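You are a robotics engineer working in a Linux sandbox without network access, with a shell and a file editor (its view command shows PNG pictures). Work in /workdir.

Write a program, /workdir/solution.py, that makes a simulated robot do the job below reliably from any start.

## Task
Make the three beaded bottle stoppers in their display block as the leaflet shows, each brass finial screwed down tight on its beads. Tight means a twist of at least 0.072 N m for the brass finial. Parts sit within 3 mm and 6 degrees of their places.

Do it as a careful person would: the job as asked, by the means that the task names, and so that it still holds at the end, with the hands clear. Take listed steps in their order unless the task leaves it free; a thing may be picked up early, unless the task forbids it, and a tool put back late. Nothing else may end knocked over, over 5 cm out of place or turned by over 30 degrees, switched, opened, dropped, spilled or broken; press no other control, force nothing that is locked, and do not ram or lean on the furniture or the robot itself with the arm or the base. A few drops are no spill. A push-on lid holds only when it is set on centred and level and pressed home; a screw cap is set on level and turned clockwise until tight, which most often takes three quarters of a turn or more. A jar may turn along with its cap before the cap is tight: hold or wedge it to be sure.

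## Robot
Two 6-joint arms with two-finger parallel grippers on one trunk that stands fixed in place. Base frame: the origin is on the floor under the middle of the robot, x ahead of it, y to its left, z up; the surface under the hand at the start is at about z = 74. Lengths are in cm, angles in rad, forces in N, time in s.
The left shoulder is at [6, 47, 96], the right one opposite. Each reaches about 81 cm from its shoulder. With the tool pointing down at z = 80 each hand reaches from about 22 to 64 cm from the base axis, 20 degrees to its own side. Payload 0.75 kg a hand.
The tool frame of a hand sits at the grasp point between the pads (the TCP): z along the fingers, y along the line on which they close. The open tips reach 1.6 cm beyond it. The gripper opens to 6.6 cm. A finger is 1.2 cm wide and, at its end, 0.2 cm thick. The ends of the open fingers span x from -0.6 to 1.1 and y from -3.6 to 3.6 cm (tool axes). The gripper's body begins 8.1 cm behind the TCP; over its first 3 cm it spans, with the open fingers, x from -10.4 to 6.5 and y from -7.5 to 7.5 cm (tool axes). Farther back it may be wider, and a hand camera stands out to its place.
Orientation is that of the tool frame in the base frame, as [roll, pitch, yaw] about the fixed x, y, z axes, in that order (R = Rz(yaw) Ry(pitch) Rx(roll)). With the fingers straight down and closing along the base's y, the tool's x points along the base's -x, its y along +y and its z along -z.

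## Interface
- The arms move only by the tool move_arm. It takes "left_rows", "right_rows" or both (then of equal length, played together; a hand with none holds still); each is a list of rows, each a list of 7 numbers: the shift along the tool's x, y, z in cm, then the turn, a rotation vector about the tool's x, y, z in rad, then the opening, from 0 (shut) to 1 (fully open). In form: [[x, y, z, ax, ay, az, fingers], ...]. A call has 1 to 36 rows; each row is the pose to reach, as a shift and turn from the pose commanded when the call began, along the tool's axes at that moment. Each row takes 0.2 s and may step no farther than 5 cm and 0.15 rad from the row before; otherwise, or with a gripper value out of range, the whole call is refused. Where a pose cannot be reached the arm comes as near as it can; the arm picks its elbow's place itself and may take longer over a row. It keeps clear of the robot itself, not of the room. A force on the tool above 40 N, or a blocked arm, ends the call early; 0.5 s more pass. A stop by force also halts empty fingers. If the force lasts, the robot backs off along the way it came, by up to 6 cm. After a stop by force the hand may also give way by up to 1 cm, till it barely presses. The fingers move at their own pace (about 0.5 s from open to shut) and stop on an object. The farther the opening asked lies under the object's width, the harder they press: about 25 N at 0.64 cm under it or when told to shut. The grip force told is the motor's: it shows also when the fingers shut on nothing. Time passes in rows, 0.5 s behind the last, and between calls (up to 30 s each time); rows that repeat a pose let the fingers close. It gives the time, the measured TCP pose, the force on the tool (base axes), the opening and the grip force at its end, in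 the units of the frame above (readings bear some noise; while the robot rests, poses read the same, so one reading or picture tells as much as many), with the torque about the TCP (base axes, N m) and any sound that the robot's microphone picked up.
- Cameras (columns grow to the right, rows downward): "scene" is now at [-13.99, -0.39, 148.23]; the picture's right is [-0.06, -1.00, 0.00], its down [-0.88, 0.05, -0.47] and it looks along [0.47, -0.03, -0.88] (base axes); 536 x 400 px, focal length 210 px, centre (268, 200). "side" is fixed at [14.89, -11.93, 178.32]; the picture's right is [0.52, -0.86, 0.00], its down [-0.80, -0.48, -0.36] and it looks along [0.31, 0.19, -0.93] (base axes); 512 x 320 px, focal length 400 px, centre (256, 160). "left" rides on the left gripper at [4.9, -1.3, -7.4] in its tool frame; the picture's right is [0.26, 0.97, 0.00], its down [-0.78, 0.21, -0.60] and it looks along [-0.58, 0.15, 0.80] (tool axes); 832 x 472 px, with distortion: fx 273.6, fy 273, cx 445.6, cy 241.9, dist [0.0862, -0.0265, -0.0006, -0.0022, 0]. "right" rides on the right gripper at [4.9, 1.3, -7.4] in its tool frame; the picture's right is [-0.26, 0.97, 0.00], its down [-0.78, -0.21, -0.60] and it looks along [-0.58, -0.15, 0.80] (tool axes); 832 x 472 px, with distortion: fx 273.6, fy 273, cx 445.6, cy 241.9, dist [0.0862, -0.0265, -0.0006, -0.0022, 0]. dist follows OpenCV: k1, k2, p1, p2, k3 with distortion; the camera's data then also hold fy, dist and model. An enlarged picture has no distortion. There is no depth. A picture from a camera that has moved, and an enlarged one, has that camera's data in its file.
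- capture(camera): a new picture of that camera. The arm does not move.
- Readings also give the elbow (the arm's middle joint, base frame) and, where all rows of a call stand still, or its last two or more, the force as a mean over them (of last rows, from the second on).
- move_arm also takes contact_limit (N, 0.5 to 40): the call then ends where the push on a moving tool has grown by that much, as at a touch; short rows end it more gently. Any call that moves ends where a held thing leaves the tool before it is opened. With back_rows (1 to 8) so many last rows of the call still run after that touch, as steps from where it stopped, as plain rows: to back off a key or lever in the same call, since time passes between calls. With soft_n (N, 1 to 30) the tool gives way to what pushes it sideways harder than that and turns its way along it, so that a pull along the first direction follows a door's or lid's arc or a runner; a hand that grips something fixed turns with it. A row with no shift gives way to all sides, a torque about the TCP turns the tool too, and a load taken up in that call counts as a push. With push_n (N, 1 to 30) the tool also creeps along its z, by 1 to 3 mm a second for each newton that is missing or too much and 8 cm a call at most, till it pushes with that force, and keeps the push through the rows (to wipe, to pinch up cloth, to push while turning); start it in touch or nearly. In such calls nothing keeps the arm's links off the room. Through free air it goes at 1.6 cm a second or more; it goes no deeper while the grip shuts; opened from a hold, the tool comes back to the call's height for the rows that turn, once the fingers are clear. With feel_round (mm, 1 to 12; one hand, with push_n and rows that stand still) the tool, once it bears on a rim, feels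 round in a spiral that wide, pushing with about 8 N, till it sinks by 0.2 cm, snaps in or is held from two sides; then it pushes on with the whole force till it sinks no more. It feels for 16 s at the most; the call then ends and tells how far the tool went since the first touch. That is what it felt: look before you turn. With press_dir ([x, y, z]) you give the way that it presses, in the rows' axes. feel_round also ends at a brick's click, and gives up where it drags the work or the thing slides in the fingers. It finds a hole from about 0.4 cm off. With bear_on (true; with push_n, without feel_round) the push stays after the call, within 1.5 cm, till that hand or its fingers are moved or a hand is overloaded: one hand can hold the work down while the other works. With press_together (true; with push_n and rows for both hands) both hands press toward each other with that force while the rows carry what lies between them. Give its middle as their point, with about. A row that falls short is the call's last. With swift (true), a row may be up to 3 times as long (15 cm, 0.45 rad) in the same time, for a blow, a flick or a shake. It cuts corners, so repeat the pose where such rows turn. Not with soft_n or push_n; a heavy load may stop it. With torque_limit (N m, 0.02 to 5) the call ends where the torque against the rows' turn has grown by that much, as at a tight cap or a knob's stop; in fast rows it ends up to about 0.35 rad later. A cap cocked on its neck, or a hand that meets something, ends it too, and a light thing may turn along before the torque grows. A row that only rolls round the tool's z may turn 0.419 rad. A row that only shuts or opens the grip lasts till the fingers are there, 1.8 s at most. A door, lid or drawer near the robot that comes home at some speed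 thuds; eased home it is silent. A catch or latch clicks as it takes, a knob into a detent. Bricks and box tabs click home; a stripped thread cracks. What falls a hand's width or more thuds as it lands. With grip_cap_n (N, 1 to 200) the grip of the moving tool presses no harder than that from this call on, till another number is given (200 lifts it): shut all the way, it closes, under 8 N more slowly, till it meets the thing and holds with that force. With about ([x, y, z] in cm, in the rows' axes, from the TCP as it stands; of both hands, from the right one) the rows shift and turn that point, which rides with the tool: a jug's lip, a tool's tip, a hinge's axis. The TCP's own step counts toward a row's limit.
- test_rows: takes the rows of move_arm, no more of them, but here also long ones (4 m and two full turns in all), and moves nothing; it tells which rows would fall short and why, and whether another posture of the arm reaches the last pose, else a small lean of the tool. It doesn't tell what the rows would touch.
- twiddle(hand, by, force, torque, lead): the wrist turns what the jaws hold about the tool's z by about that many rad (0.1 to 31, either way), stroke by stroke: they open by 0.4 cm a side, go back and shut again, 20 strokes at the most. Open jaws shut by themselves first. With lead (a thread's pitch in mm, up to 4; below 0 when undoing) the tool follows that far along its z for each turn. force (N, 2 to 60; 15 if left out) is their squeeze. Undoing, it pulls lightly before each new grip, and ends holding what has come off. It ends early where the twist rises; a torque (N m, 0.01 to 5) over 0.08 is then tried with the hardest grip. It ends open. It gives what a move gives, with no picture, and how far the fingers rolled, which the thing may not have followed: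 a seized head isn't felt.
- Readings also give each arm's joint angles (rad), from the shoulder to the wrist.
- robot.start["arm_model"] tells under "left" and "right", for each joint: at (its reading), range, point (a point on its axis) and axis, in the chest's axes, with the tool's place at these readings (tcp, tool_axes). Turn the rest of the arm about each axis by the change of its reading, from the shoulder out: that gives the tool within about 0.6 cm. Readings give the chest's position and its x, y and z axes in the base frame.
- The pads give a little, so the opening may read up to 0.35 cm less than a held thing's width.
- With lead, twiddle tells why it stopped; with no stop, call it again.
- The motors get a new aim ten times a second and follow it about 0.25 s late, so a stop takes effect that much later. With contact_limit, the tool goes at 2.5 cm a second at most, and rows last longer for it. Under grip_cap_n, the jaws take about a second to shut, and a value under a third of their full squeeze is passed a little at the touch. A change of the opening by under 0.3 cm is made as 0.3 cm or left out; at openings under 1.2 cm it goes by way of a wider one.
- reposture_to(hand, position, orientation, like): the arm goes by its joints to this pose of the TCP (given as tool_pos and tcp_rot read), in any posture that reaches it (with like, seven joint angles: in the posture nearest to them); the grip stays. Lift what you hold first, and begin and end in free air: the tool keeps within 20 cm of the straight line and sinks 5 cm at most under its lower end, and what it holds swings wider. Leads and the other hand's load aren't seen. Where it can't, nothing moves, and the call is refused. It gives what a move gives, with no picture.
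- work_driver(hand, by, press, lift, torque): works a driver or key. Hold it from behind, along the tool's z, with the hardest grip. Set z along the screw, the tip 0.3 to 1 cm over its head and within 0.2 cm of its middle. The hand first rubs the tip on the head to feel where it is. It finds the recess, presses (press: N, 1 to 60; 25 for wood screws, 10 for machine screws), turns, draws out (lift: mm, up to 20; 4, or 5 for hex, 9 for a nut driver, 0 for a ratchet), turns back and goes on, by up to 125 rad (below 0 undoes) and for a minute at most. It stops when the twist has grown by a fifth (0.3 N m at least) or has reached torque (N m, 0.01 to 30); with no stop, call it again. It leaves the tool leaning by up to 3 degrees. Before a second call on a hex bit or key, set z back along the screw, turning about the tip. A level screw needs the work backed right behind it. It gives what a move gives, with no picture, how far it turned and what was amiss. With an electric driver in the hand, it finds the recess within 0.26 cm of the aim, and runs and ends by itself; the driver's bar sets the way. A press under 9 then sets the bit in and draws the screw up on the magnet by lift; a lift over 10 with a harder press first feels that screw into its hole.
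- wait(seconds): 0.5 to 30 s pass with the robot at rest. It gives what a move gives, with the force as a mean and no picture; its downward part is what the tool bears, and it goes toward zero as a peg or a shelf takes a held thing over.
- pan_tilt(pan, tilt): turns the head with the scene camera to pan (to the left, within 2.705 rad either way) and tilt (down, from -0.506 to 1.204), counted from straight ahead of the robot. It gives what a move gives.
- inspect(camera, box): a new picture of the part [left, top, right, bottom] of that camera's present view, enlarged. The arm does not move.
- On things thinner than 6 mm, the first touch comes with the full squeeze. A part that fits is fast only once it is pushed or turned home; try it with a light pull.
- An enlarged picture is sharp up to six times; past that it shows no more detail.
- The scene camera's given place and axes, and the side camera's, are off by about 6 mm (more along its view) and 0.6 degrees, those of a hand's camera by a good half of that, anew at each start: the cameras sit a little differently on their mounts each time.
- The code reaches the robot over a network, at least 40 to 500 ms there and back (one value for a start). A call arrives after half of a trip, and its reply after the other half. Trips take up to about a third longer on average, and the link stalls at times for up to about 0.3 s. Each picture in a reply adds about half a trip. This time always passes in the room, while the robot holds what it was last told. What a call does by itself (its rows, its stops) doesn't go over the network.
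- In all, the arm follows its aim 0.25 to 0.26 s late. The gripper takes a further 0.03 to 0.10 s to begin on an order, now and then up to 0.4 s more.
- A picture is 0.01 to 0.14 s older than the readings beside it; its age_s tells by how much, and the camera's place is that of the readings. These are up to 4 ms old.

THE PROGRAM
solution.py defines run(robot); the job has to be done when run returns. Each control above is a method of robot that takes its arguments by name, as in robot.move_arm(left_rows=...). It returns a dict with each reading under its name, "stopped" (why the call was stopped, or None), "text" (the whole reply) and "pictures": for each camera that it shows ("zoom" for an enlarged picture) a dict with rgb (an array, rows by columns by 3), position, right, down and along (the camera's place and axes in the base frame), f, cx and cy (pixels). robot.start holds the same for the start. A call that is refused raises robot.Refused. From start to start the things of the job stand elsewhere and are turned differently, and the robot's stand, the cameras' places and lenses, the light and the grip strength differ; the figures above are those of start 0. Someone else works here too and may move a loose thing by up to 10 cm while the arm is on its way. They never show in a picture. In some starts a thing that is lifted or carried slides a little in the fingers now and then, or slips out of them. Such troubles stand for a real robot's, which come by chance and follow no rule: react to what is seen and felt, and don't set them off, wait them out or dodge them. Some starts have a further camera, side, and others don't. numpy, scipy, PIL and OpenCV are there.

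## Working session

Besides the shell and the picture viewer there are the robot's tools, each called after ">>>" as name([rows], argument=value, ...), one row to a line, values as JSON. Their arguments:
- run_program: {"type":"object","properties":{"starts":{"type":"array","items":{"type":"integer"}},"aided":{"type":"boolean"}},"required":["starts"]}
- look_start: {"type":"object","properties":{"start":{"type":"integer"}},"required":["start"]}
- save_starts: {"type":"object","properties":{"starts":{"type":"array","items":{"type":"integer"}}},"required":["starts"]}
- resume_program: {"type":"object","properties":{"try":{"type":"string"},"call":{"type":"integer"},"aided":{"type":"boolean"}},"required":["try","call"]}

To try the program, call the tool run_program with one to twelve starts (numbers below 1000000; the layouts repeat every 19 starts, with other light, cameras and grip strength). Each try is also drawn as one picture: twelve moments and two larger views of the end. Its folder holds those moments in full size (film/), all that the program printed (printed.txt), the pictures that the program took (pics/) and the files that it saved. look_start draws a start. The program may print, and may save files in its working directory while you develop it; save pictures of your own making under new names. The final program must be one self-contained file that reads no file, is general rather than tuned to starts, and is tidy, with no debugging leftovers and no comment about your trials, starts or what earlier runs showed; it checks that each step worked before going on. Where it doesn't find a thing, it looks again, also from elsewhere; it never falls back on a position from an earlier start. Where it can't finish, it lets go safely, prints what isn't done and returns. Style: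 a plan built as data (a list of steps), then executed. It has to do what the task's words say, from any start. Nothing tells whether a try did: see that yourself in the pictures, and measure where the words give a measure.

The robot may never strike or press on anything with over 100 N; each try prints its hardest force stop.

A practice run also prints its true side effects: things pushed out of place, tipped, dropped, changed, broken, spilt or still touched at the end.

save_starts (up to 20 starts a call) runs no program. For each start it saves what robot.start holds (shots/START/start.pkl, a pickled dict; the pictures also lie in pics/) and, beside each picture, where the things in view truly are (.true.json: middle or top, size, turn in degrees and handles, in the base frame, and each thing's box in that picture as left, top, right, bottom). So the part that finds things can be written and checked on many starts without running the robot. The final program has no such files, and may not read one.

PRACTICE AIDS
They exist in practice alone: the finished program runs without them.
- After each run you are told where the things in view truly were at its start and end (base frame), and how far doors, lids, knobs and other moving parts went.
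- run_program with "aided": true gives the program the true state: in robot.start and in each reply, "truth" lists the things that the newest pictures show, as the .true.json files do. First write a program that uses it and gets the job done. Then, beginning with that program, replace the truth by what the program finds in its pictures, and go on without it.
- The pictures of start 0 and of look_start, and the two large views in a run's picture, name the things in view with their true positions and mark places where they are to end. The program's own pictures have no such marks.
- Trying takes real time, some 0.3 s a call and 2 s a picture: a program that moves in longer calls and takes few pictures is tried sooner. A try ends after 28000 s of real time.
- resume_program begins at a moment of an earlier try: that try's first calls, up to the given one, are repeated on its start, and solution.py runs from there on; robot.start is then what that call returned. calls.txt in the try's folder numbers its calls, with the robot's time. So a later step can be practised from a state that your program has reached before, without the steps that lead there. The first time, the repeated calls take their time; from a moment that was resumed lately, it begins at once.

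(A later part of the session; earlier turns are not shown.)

>>> run_program(starts=[117,121,122,123,124,127,128,144,145,148], aided=false)

```text
start 117: the program ran to its end; ended at 1866 s after 1004 calls; force stops 0; side effects: none; picture: runs/050_start117/film.png
truly, at the start (base frame, cm): stopper stem middle [52.1, -18.0, 76.5], turned -90.0 degrees; teal cube bead middle [29.6, 3.2, 76.1], turned 7.0 degrees; white round bead middle [40.8, 12.2, 76.1], turned 173.0 degrees; pink barrel bead middle [59.9, 5.6, 76.1], turned -135.0 degrees; stopper stem middle [52.1, -24.2, 76.5], turned -90.0 degrees; purple cube bead middle [56.7, 26.2, 76.1], turned -86.0 degrees; yellow round bead middle [53.7, 38.1, 76.1], turned -136.0 degrees; teal barrel bead middle [38.9, 3.1, 76.1], turned 164.0 degrees; stopper stem middle [52.1, -30.4, 76.5], turned -90.0 degrees; pink cube bead middle [48.7, 40.1, 76.1], turned 111.0 degrees; blue round bead middle [43.5, 6.4, 76.1], turned -137.0 degrees; white barrel bead middle [38.3, -1.0, 76.1], turned -29.0 degrees; brass finial middle [49.4, -34.6, 76.1], turned -102.0 degrees; brass finial middle [38.3, 7.6, 76.1], turned -130.0 degrees; brass finial middle [41.9, -33.2, 76.1], turned 64.0 degrees; beige project board middle [45.5, 1.0, 75.1], turned -90.0 degrees
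truly, at the end (base frame, cm): stopper stem middle [52.1, -6.1, 81.5], turned -119.0 degrees; teal cube bead middle [52.1, 8.0, 81.7], turned 89.0 degrees; white round bead middle [52.1, 8.0, 83.5], turned 115.0 degrees; pink barrel bead middle [52.1, 8.0, 85.3], turned 136.0 degrees; stopper stem middle [52.1, 8.0, 81.5], turned -121.0 degrees; purple cube bead middle [52.2, 1.0, 81.7], turned 90.0 degrees; yellow round bead middle [52.2, 1.0, 83.5], turned 14.0 degrees; teal barrel bead middle [52.2, 1.0, 85.3], turned 5.0 degrees; stopper stem middle [52.2, 1.0, 81.5], turned 179.0 degrees; pink cube bead middle [52.1, -6.1, 81.7], turned 0.0 degrees; blue round bead middle [52.2, -6.1, 83.5], turned 135.0 degrees; white barrel bead middle [52.2, -6.1, 85.3], turned -106.0 degrees; brass finial middle [52.1, -6.1, 87.0], turned 122.0 degrees; brass finial middle [52.2, 1.0, 87.0], turned 7.0 degrees; brass finial middle [52.1, 8.0, 87.0], turned 13.0 degrees; brown tray middle [45.0, -70.5, 75.1], turned -90.0 degrees

start 121: the program ran to its end; ended at 2021 s after 1048 calls; force stops 0; side effects: none; picture: runs/050_start121/film.png
truly, at the start (base frame, cm): stopper stem middle [52.1, -18.0, 76.5], turned -90.0 degrees; teal cube bead middle [49.3, 34.1, 76.1], turned -126.0 degrees; white round bead middle [35.2, 26.3, 76.1], turned -117.0 degrees; pink barrel bead middle [39.1, 37.5, 76.1], turned 121.0 degrees; stopper stem middle [52.1, -24.2, 76.5], turned -90.0 degrees; purple cube bead middle [29.6, 3.7, 76.1], turned 143.0 degrees; yellow round bead middle [35.5, -9.6, 76.1], turned -1.0 degrees; teal barrel bead middle [51.1, 44.2, 74.8], turned 50.0 degrees; stopper stem middle [52.1, -30.4, 76.5], turned -90.0 degrees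; pink cube bead middle [53.7, 16.5, 76.1], turned -98.0 degrees; blue round bead middle [32.4, 18.3, 76.1], turned -41.0 degrees; white barrel bead middle [59.6, 36.9, 76.1], turned 18.0 degrees; brass finial middle [37.3, -33.6, 76.1], turned -33.0 degrees; brass finial middle [60.0, -29.8, 76.1], turned -18.0 degrees; brass finial middle [45.7, -37.0, 76.1], turned -104.0 degrees; beige project board middle [45.5, 1.0, 75.1], turned -90.0 degrees
truly, at the end (base frame, cm): stopper stem middle [52.0, -6.1, 81.5], turned 59.0 degrees; teal cube bead middle [52.2, 8.0, 81.7], turned 89.0 degrees; white round bead middle [52.2, 8.0, 83.5], turned 63.0 degrees; pink barrel bead middle [52.2, 8.0, 85.3], turned 143.0 degrees; stopper stem middle [52.1, 8.0, 81.5], turned -120.0 degrees; purple cube bead middle [52.1, 1.0, 81.7], turned -92.0 degrees; yellow round bead middle [52.1, 1.0, 83.5], turned -123.0 degrees; teal barrel bead middle [52.1, 1.0, 85.3], turned 166.0 degrees; stopper stem middle [52.1, 0.9, 81.5], turned 179.0 degrees; pink cube bead middle [51.9, -6.1, 81.7], turned 0.0 degrees; blue round bead middle [51.9, -6.1, 83.5], turned 10.0 degrees; white barrel bead middle [51.9, -6.1, 85.3], turned 163.0 degrees; brass finial middle [52.1, 8.0, 87.0], turned -100.0 degrees; brass finial middle [52.1, 0.9, 87.0], turned 107.0 degrees; brass finial middle [52.0, -6.1, 87.0], turned -75.0 degrees; brown tray middle [45.0, -70.5, 75.1], turned -90.0 degrees
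screw down the brass finial (middle stopper): the left hand does not get to its place

start 122: the program ran to its end; ended at 2260 s after 1064 calls; force stops 0; side effects: none; picture: runs/050_start122/film.png
truly, at the start (base frame, cm): stopper stem middle [52.1, -18.0, 76.5], turned -90.0 degrees; teal cube bead middle [46.8, 18.9, 76.1], turned -130.0 degrees; white round bead middle [38.9, 8.2, 76.1], turned -11.0 degrees; pink barrel bead middle [30.8, 17.3, 76.1], turned -74.0 degrees; stopper stem middle [52.1, -24.2, 76.5], turned -90.0 degrees; purple cube bead middle [30.1, 32.4, 76.1], turned -54.0 degrees; yellow round bead middle [45.7, 34.9, 76.1], turned -121.0 degrees; teal barrel bead middle [27.9, 5.1, 74.8], turned -78.0 degrees; stopper stem middle [52.1, -30.4, 76.5], turned -90.0 degrees; pink cube bead middle [60.3, -7.1, 76.1], turned 39.0 degrees; blue round bead middle [37.9, 23.6, 76.1], turned -81.0 degrees; white barrel bead middle [48.1, 26.6, 76.1], turned 133.0 degrees; brass finial middle [32.7, -23.3, 76.1], turned -163.0 degrees; brass finial middle [43.4, -26.1, 76.1], turned 148.0 degrees; brass finial middle [40.3, -38.8, 76.1], turned 45.0 degrees; beige project board middle [45.5, 1.0, 75.1], turned -90.0 degrees
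truly, at the end (base frame, cm): stopper stem middle [52.0, -6.1, 81.5], turned -2.0 degrees; teal cube bead middle [52.1, 8.0, 81.7], turned -179.0 degrees; white round bead middle [52.1, 8.0, 83.5], turned -9.0 degrees; pink barrel bead middle [52.1, 8.0, 85.3], turned -18.0 degrees; stopper stem middle [52.1, 8.0, 81.5], turned -118.0 degrees; purple cube bead middle [52.1, 1.0, 81.7], turned 178.0 degrees; yellow round bead middle [52.1, 1.0, 83.5], turned -47.0 degrees; teal barrel bead middle [52.1, 1.0, 85.3], turned -84.0 degrees; stopper stem middle [52.1, 1.0, 81.5], turned -1.0 degrees; pink cube bead middle [52.0, -6.1, 81.7], turned 87.0 degrees; blue round bead middle [52.0, -6.1, 83.5], turned -60.0 degrees; white barrel bead middle [52.0, -6.1, 85.3], turned -171.0 degrees; brass finial middle [52.1, 8.0, 87.0], turned 125.0 degrees; brass finial middle [52.0, -6.1, 87.0], turned -170.0 degrees; brass finial middle [52.1, 1.0, 87.0], turned 91.0 degrees; brown tray middle [45.0, -70.5, 75.1], turned -90.0 degrees
put on the teal barrel (middle stopper): the teal barrel is not in the left hand

start 123: the program ran to its end; ended at 2077 s after 1048 calls; force stops 0; side effects: none; picture: runs/050_start123/film.png
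truly, at the start (base frame, cm): stopper stem middle [47.1, -23.0, 76.5], turned -90.0 degrees; teal cube bead middle [44.1, 38.1, 74.9], turned -175.0 degrees; white round bead middle [36.8, -13.3, 76.1], turned 47.0 degrees; pink barrel bead middle [54.7, 7.0, 76.1], turned 147.0 degrees; stopper stem middle [47.1, -29.2, 76.5], turned -90.0 degrees; purple cube bead middle [27.2, 12.5, 76.1], turned -105.0 degrees; yellow round bead middle [32.7, 3.4, 76.1], turned 81.0 degrees; teal barrel bead middle [27.2, 22.8, 76.1], turned -17.0 degrees; stopper stem middle [47.1, -35.4, 76.5], turned -90.0 degrees; pink cube bead middle [32.2, 11.4, 76.1], turned -145.0 degrees; blue round bead middle [26.6, 7.8, 76.1], turned 104.0 degrees; white barrel bead middle [31.1, 38.0, 74.8], turned 5.0 degrees; brass finial middle [31.4, -33.8, 76.1], turned -105.0 degrees; brass finial middle [50.8, -42.2, 76.1], turned -59.0 degrees; brass finial middle [42.3, -18.8, 76.1], turned 103.0 degrees; beige project board middle [40.5, -4.0, 75.1], turned -90.0 degrees
truly, at the end (base frame, cm): stopper stem middle [47.1, -4.1, 81.5], turned 0.0 degrees; teal cube bead middle [47.0, 3.0, 81.7], turned -90.0 degrees; white round bead middle [47.0, 3.0, 83.5], turned 137.0 degrees; pink barrel bead middle [47.0, 3.0, 85.3], turned -111.0 degrees; stopper stem middle [47.0, -11.0, 81.5], turned 5.0 degrees; purple cube bead middle [47.0, -4.1, 81.7], turned 88.0 degrees; yellow round bead middle [47.0, -4.1, 83.5], turned 106.0 degrees; teal barrel bead middle [47.0, -4.1, 85.3], turned 151.0 degrees; stopper stem middle [47.0, 3.0, 81.5], turned 0.0 degrees; pink cube bead middle [47.0, -11.0, 81.7], turned -86.0 degrees; blue round bead middle [47.0, -11.0, 83.5], turned 76.0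 degrees; white barrel bead middle [47.0, -11.0, 85.3], turned 39.0 degrees; brass finial middle [47.1, -4.1, 87.0], turned -134.0 degrees; brass finial middle [47.0, -11.0, 87.0], turned -70.0 degrees; brass finial middle [47.0, 3.0, 87.0], turned 53.0 degrees

start 124: the program ran to its end; ended at 1841 s after 1094 calls; force stops 0; side effects: none; picture: runs/050_start124/film.png
truly, at the start (base frame, cm): stopper stem middle [52.1, -18.0, 76.5], turned -90.0 degrees; teal cube bead middle [58.7, 35.1, 76.1], turned 41.0 degrees; white round bead middle [45.8, 34.6, 76.1], turned -164.0 degrees; pink barrel bead middle [30.1, 37.8, 76.1], turned -56.0 degrees; stopper stem middle [52.1, -24.2, 76.5], turned -90.0 degrees; purple cube bead middle [49.9, 16.9, 76.1], turned -37.0 degrees; yellow round bead middle [41.1, -2.7, 76.1], turned 133.0 degrees; teal barrel bead middle [36.2, 1.3, 76.1], turned -80.0 degrees; stopper stem middle [52.1, -30.4, 76.5], turned -90.0 degrees; pink cube bead middle [54.3, 27.3, 76.1], turned -119.0 degrees; blue round bead middle [40.4, 8.2, 76.1], turned -11.0 degrees; white barrel bead middle [37.8, 29.7, 76.1], turned -178.0 degrees; brass finial middle [43.2, -33.5, 76.1], turned 38.0 degrees; brass finial middle [30.6, -6.5, 76.1], turned -159.0 degrees; brass finial middle [32.1, -13.9, 76.1], turned -19.0 degrees; beige project board middle [45.5, 1.0, 75.1], turned -90.0 degrees
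truly, at the end (base frame, cm): stopper stem middle [52.0, -6.0, 81.5], turned -116.0 degrees; teal cube bead middle [52.0, 8.0, 81.7], turned 2.0 degrees; white round bead middle [52.1, 8.0, 83.5], turned -150.0 degrees; pink barrel bead middle [52.1, 8.1, 85.3], turned -62.0 degrees; stopper stem middle [52.1, 1.1, 81.5], turned 3.0 degrees; purple cube bead middle [52.0, 1.0, 81.7], turned 2.0 degrees; yellow round bead middle [52.0, 1.1, 83.5], turned -163.0 degrees; teal barrel bead middle [52.0, 1.1, 85.3], turned -10.0 degrees; stopper stem middle [52.1, 8.1, 81.5], turned -117.0 degrees; pink cube bead middle [51.9, -5.9, 81.7], turned -176.0 degrees; blue round bead middle [51.9, -6.0, 83.5], turned -97.0 degrees; white barrel bead middle [51.9, -6.0, 85.3], turned 121.0 degrees; brass finial middle [52.0, -6.0, 87.0], turned -129.0 degrees; brass finial middle [52.1, 8.1, 87.0], turned 151.0 degrees; brass finial middle [52.1, 1.1, 87.0], turned -37.0 degrees; brown tray middle [45.0, -70.5, 75.1], turned -90.0 degrees
put on the white barrel (right stopper): the white barrel is not where it was

start 127: the program ran to its end; ended at 1931 s after 1178 calls; force stops 0; side effects: none; picture: runs/050_start127/film.png
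truly, at the start (base frame, cm): stopper stem middle [57.1, -23.0, 76.5], turned -90.0 degrees; teal cube bead middle [36.7, -4.1, 76.1], turned 49.0 degrees; white round bead middle [38.1, 31.8, 76.1], turned 156.0 degrees; pink barrel bead middle [42.5, 0.0, 76.1], turned 162.0 degrees; stopper stem middle [57.1, -29.2, 76.5], turned -90.0 degrees; purple cube bead middle [63.9, 22.4, 76.1], turned -129.0 degrees; yellow round bead middle [46.7, 2.6, 76.1], turned -144.0 degrees; teal barrel bead middle [43.7, 8.8, 76.1], turned -4.0 degrees; stopper stem middle [57.1, -35.4, 76.5], turned -90.0 degrees; pink cube bead middle [39.7, 26.5, 76.1], turned 38.0 degrees; blue round bead middle [61.4, 33.3, 76.1], turned 169.0 degrees; white barrel bead middle [44.8, -8.3, 76.1], turned 71.0 degrees; brass finial middle [37.0, 11.0, 76.1], turned -45.0 degrees; brass finial middle [34.8, -28.6, 76.1], turned -23.0 degrees; brass finial middle [42.9, -26.8, 76.1], turned -56.0 degrees; beige project board middle [50.5, -4.0, 75.1], turned -90.0 degrees
truly, at the end (base frame, cm): stopper stem middle [57.2, 2.8, 81.5], turned 177.0 degrees; teal cube bead middle [57.2, 2.8, 81.7], turned -1.0 degrees; white round bead middle [57.2, 2.8, 83.5], turned 100.0 degrees; pink barrel bead middle [57.2, 2.8, 85.3], turned 156.0 degrees; stopper stem middle [56.9, -11.2, 81.5], turned -179.0 degrees; purple cube bead middle [57.0, -4.2, 81.7], turned -92.0 degrees; yellow round bead middle [57.1, -4.2, 83.5], turned -93.0 degrees; teal barrel bead middle [57.0, -4.2, 85.3], turned 32.0 degrees; stopper stem middle [57.0, -4.2, 81.5], turned 0.0 degrees; pink cube bead middle [57.0, -11.2, 81.7], turned -89.0 degrees; blue round bead middle [56.9, -11.2, 83.5], turned -14.0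 degrees; white barrel bead middle [56.9, -11.2, 85.3], turned -65.0 degrees; brass finial middle [57.0, -4.2, 87.0], turned -120.0 degrees; brass finial middle [57.2, 2.8, 87.0], turned -77.0 degrees; brass finial middle [56.9, -11.2, 87.0], turned 128.0 degrees

start 128: the program ran to its end; ended at 1779 s after 972 calls; force stops 0; side effects: none; picture: runs/050_start128/film.png
truly, at the start (base frame, cm): stopper stem middle [47.1, -23.0, 76.5], turned -90.0 degrees; teal cube bead middle [32.6, 12.9, 76.1], turned -62.0 degrees; white round bead middle [32.6, -13.2, 76.1], turned -167.0 degrees; pink barrel bead middle [31.3, 17.6, 76.1], turned 127.0 degrees; stopper stem middle [47.1, -29.2, 76.5], turned -90.0 degrees; purple cube bead middle [48.3, 27.8, 76.1], turned -64.0 degrees; yellow round bead middle [52.2, 17.4, 76.1], turned 121.0 degrees; teal barrel bead middle [26.3, 0.5, 76.1], turned -92.0 degrees; stopper stem middle [47.1, -35.4, 76.5], turned -90.0 degrees; pink cube bead middle [35.6, 34.3, 76.1], turned 138.0 degrees; blue round bead middle [33.2, 7.4, 76.1], turned 128.0 degrees; white barrel bead middle [32.8, 28.3, 76.1], turned 137.0 degrees; brass finial middle [36.6, -29.5, 76.1], turned 12.0 degrees; brass finial middle [38.5, -8.3, 76.1], turned -104.0 degrees; brass finial middle [38.1, -11.6, 76.1], turned -171.0 degrees; beige project board middle [40.5, -4.0, 75.1], turned -90.0 degrees
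truly, at the end (base frame, cm): stopper stem middle [46.9, -11.3, 81.5], turned -120.0 degrees; teal cube bead middle [47.0, 2.7, 81.7], turned 178.0 degrees; white round bead middle [47.0, 2.7, 83.5], turned 166.0 degrees; pink barrel bead middle [47.0, 2.7, 85.3], turned 51.0 degrees; stopper stem middle [47.0, 2.7, 81.5], turned -116.0 degrees; purple cube bead middle [47.0, -4.3, 81.7], turned 91.0 degrees; yellow round bead middle [47.0, -4.4, 83.5], turned -57.0 degrees; teal barrel bead middle [47.0, -4.3, 85.3], turned 58.0 degrees; stopper stem middle [47.0, -4.3, 81.5], turned -178.0 degrees; pink cube bead middle [46.9, -11.4, 81.7], turned 89.0 degrees; blue round bead middle [46.9, -11.4, 83.5], turned 40.0 degrees; white barrel bead middle [46.9, -11.4, 85.3], turned 93.0 degrees; brass finial middle [46.9, -11.3, 87.0], turned -179.0 degrees; brass finial middle [47.0, -4.3, 87.0], turned 93.0 degrees; brass finial middle [47.0, 2.7, 87.0], turned 138.0 degrees; brown tray middle [40.0, -75.5, 75.1], turned -90.0 degrees

start 144: the program ran to its end; ended at 1743 s after 1041 calls; force stops 0; side effects: none; picture: runs/050_start144/film.png
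truly, at the start (base frame, cm): stopper stem middle [52.1, -18.0, 76.5], turned -90.0 degrees; teal cube bead middle [34.4, 35.1, 76.1], turned -105.0 degrees; white round bead middle [57.8, 16.5, 76.1], turned 128.0 degrees; pink barrel bead middle [58.9, 22.4, 76.1], turned 111.0 degrees; stopper stem middle [52.1, -24.2, 76.5], turned -90.0 degrees; purple cube bead middle [33.0, 14.1, 76.1], turned 165.0 degrees; yellow round bead middle [56.0, 40.8, 76.1], turned 151.0 degrees; teal barrel bead middle [43.6, 11.1, 76.1], turned -26.0 degrees; stopper stem middle [52.1, -30.4, 76.5], turned -90.0 degrees; pink cube bead middle [48.5, 34.6, 76.1], turned 106.0 degrees; blue round bead middle [34.2, 6.5, 76.1], turned 171.0 degrees; white barrel bead middle [61.4, 29.8, 76.1], turned -126.0 degrees; brass finial middle [39.6, -6.0, 76.1], turned -158.0 degrees; brass finial middle [38.8, 5.1, 76.1], turned -87.0 degrees; brass finial middle [31.1, -27.6, 76.1], turned 151.0 degrees; beige project board middle [45.5, 1.0, 75.1], turned -90.0 degrees
truly, at the end (base frame, cm): stopper stem middle [52.0, -6.2, 81.5], turned -122.0 degrees; teal cube bead middle [52.5, 7.9, 81.7], turned 90.0 degrees; white round bead middle [52.5, 7.9, 83.5], turned 70.0 degrees; pink barrel bead middle [52.5, 7.9, 85.3], turned 53.0 degrees; stopper stem middle [52.2, 0.9, 81.5], turned -179.0 degrees; purple cube bead middle [52.2, 1.0, 81.7], turned 0.0 degrees; yellow round bead middle [52.2, 1.0, 83.5], turned 24.0 degrees; teal barrel bead middle [52.2, 1.0, 85.3], turned -173.0 degrees; stopper stem middle [52.5, 7.9, 81.5], turned -122.0 degrees; pink cube bead middle [52.0, -6.2, 81.7], turned -1.0 degrees; blue round bead middle [52.0, -6.2, 83.5], turned 92.0 degrees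; white barrel bead middle [52.0, -6.2, 85.3], turned -145.0 degrees; brass finial middle [52.5, 7.9, 87.0], turned 133.0 degrees; brass finial middle [52.2, 0.9, 87.0], turned 65.0 degrees; brass finial middle [52.0, -6.2, 87.0], turned -1.0 degrees; brown tray middle [45.0, -70.5, 75.1], turned -90.0 degrees
screw down the brass finial (middle stopper): the left hand does not get to its place

start 145: the program ran to its end; ended at 1829 s after 1016 calls; force stops 0; side effects: none; picture: runs/050_start145/film.png
truly, at the start (base frame, cm): stopper stem middle [52.1, 2.0, 76.5], turned -90.0 degrees; teal cube bead middle [27.7, 28.8, 74.9], turned 49.0 degrees; white round bead middle [43.3, 27.9, 76.1], turned -51.0 degrees; pink barrel bead middle [60.3, 36.7, 76.1], turned 180.0 degrees; stopper stem middle [52.1, -4.2, 76.5], turned -90.0 degrees; purple cube bead middle [43.8, 62.3, 74.9], turned 1.0 degrees; yellow round bead middle [42.6, 22.7, 76.1], turned 78.0 degrees; teal barrel bead middle [40.4, 62.4, 74.9], turned -21.0 degrees; stopper stem middle [52.1, -10.4, 76.5], turned -90.0 degrees; pink cube bead middle [60.6, 17.0, 76.1], turned 166.0 degrees; blue round bead middle [51.9, 57.7, 76.1], turned 100.0 degrees; white barrel bead middle [60.8, 46.4, 76.1], turned 6.0 degrees; brass finial middle [31.2, -4.8, 76.1], turned 169.0 degrees; brass finial middle [44.2, 7.2, 76.1], turned 96.0 degrees; brass finial middle [31.8, -9.4, 76.1], turned -168.0 degrees; display block middle [52.0, 21.0, 77.3], turned -90.0 degrees
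truly, at the end (base frame, cm): stopper stem middle [52.3, 14.0, 81.5], turned -179.0 degrees; teal cube bead middle [52.4, 28.1, 81.7], turned -90.0 degrees; white round bead middle [52.3, 28.1, 83.5], turned -173.0 degrees; pink barrel bead middle [52.3, 28.1, 85.3], turned 52.0 degrees; stopper stem middle [52.3, 21.1, 81.5], turned -173.0 degrees; purple cube bead middle [52.4, 21.1, 81.7], turned 180.0 degrees; yellow round bead middle [52.3, 21.1, 83.5], turned 38.0 degrees; teal barrel bead middle [52.3, 21.0, 85.3], turned -22.0 degrees; stopper stem middle [52.3, 28.1, 81.5], turned 120.0 degrees; pink cube bead middle [52.3, 14.0, 81.7], turned 91.0 degrees; blue round bead middle [52.3, 14.1, 83.5], turned -23.0 degrees; white barrel bead middle [52.3, 14.0, 85.3], turned -102.0 degrees; brass finial middle [52.3, 28.1, 87.0], turned 9.0 degrees; brass finial middle [52.3, 14.0, 87.0], turned -77.0 degrees; brass finial middle [52.3, 21.1, 87.0], turned 101.0 degrees; brown tray middle [45.0, -50.5, 75.1], turned -90.0 degrees

start 148: the program ran to its end; ended at 1918 s after 1136 calls; force stops 0; side effects: none; picture: runs/050_start148/film.png
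truly, at the start (base frame, cm): stopper stem middle [57.1, -23.0, 76.5], turned -90.0 degrees; teal cube bead middle [34.8, 13.2, 76.1], turned 69.0 degrees; white round bead middle [45.6, -0.7, 76.1], turned 22.0 degrees; pink barrel bead middle [37.8, 35.6, 76.1], turned -30.0 degrees; stopper stem middle [57.1, -29.2, 76.5], turned -90.0 degrees; purple cube bead middle [36.5, 26.8, 76.1], turned 0.0 degrees; yellow round bead middle [65.5, 20.9, 76.1], turned -14.0 degrees; teal barrel bead middle [54.9, 35.4, 76.1], turned -132.0 degrees; stopper stem middle [57.1, -35.4, 76.5], turned -90.0 degrees; pink cube bead middle [38.7, 18.2, 76.1], turned 11.0 degrees; blue round bead middle [49.1, 18.2, 76.1], turned -109.0 degrees; white barrel bead middle [46.4, 7.6, 76.1], turned -37.0 degrees; brass finial middle [47.0, -19.7, 76.1], turned -164.0 degrees; brass finial middle [36.7, -41.6, 76.1], turned -65.0 degrees; brass finial middle [38.5, -15.1, 76.1], turned 74.0 degrees; beige project board middle [50.5, -4.0, 75.1], turned -90.0 degrees
truly, at the end (base frame, cm): stopper stem middle [57.1, -11.1, 81.5], turned 179.0 degrees; teal cube bead middle [57.4, 3.0, 81.7], turned 89.0 degrees; white round bead middle [57.4, 3.0, 83.5], turned -21.0 degrees; pink barrel bead middle [57.4, 3.0, 85.3], turned -111.0 degrees; stopper stem middle [57.4, 3.0, 81.5], turned -122.0 degrees; purple cube bead middle [57.1, -4.0, 81.7], turned -92.0 degrees; yellow round bead middle [57.2, -4.1, 83.5], turned -129.0 degrees; teal barrel bead middle [57.2, -4.1, 85.3], turned 179.0 degrees; stopper stem middle [57.2, -4.1, 81.5], turned -122.0 degrees; pink cube bead middle [57.0, -11.0, 81.7], turned -92.0 degrees; blue round bead middle [57.0, -11.1, 83.5], turned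 85.0 degrees; white barrel bead middle [57.1, -11.0, 85.3], turned -176.0 degrees; brass finial middle [57.2, -4.1, 87.0], turned 30.0 degrees; brass finial middle [57.1, -11.1, 87.0], turned 16.0 degrees; brass finial middle [57.4, 3.0, 87.0], turned -3.0 degrees
put on the brass finial (middle stopper): the brass finial is not where it was
```

```bash
cd /workdir; cmp solution.py runs/050_start148/solution.py && echo "solution.py is the tested file"; grep -c "DEV\|truth\|open(" solution.py; for s in 117 121 122 123 124 127 128 144 145 148; do echo "$s: $(cat runs/050_start$s/printed.txt | tr '\n' '|')"; done
python3 - <<'EOF'
import glob,os,cv2,numpy as np
ims=[]
for s in (117,121,122,123,124,127,128,144,145,148):
    d=f'/workdir/runs/050_start{s}/pics'
    F=sorted(glob.glob(d+'/*.png'),key=lambda f:int(os.path.basename(f).split('_')[0]))
    i=cv2.resize(cv2.imread(F[-1]),(624,354),interpolation=cv2.INTER_AREA); cv2.putText(i,str(s),(4,24),0,.8,(0,255,255),2); ims.append(i)
while len(ims)%3: ims.append(ims[0]*0)
cv2.imwrite('/tmp/s.png',np.vstack([np.hstack(ims[i:i+3]) for i in range(0,len(ims),3)]))
EOF
```

```text
solution.py is the tested file
0
117: 
121: screw down the brass finial (middle stopper): the left hand does not get to its place|
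122: put on the teal barrel (middle stopper): the teal barrel is not in the left hand|
123: 
124: put on the white barrel (right stopper): the white barrel is not where it was|
127: 
128: 
144: screw down the brass finial (middle stopper): the left hand does not get to its place|
145: 
148: put on the brass finial (middle stopper): the brass finial is not where it was|
```

View /tmp/s.png

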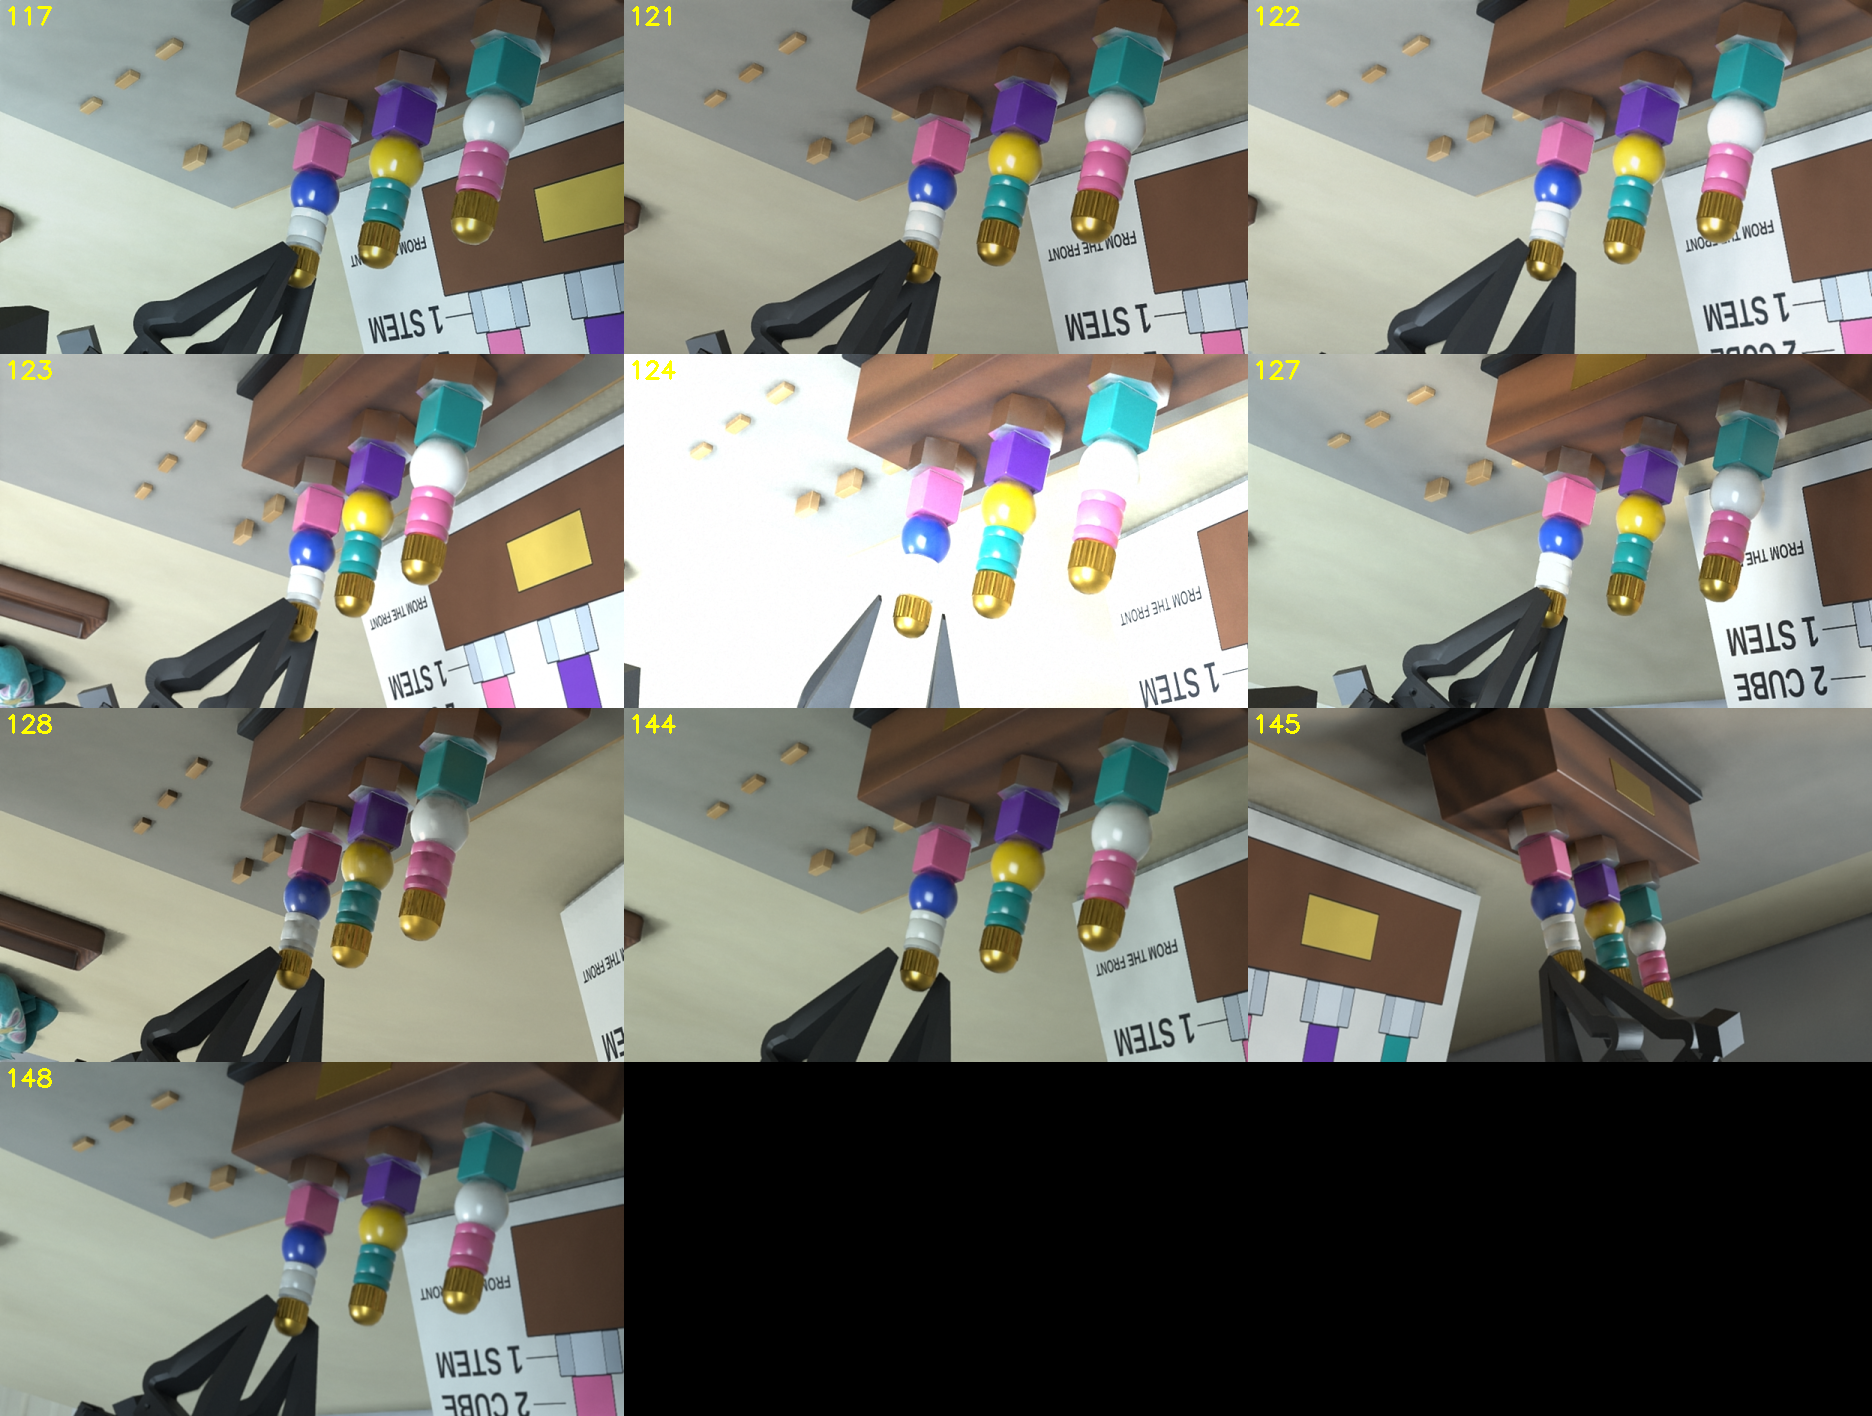

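View /workdir/runs/050_start148/film.png

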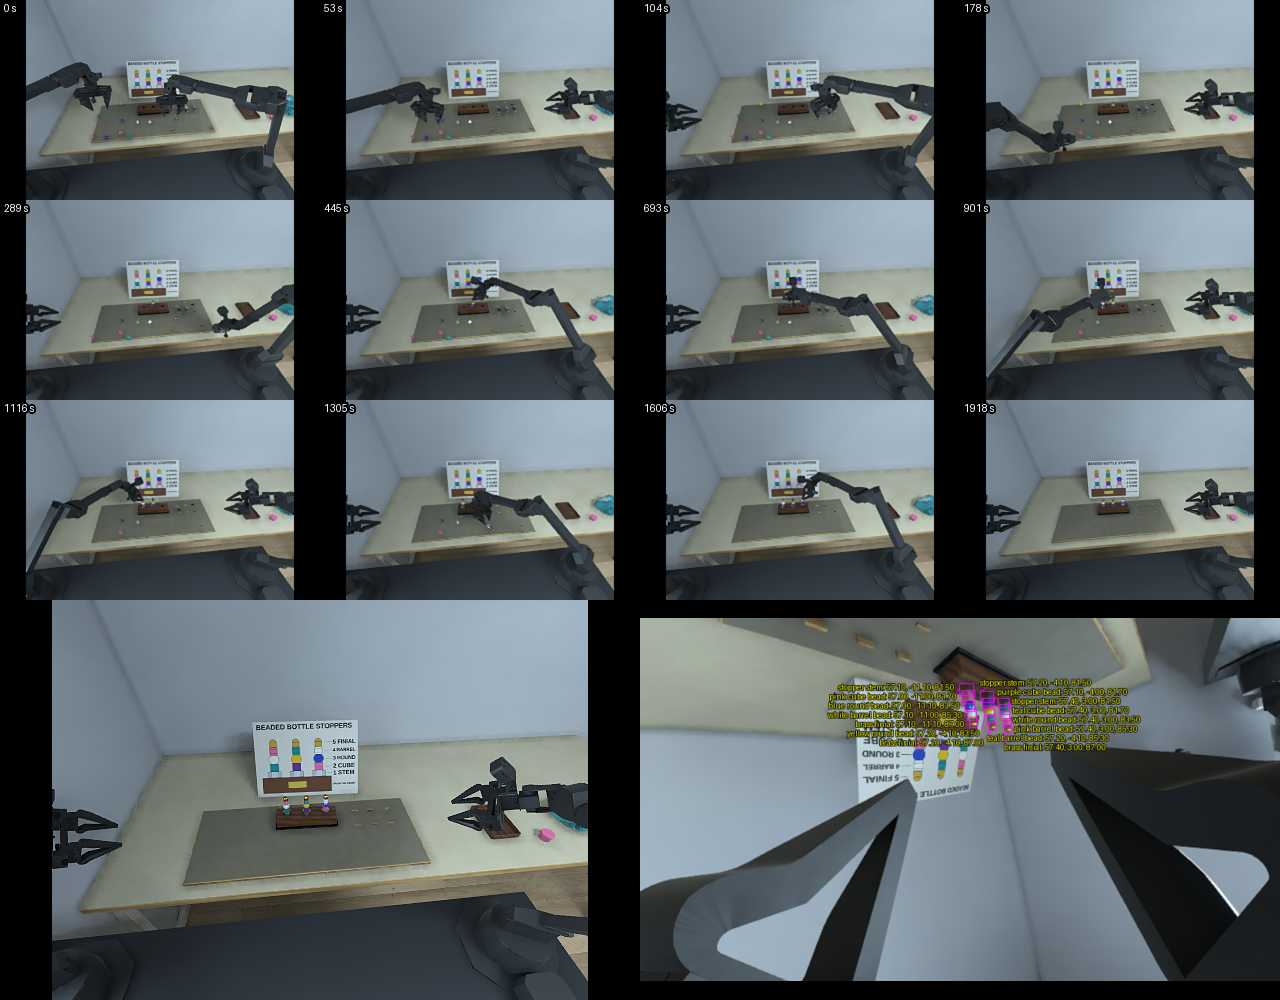

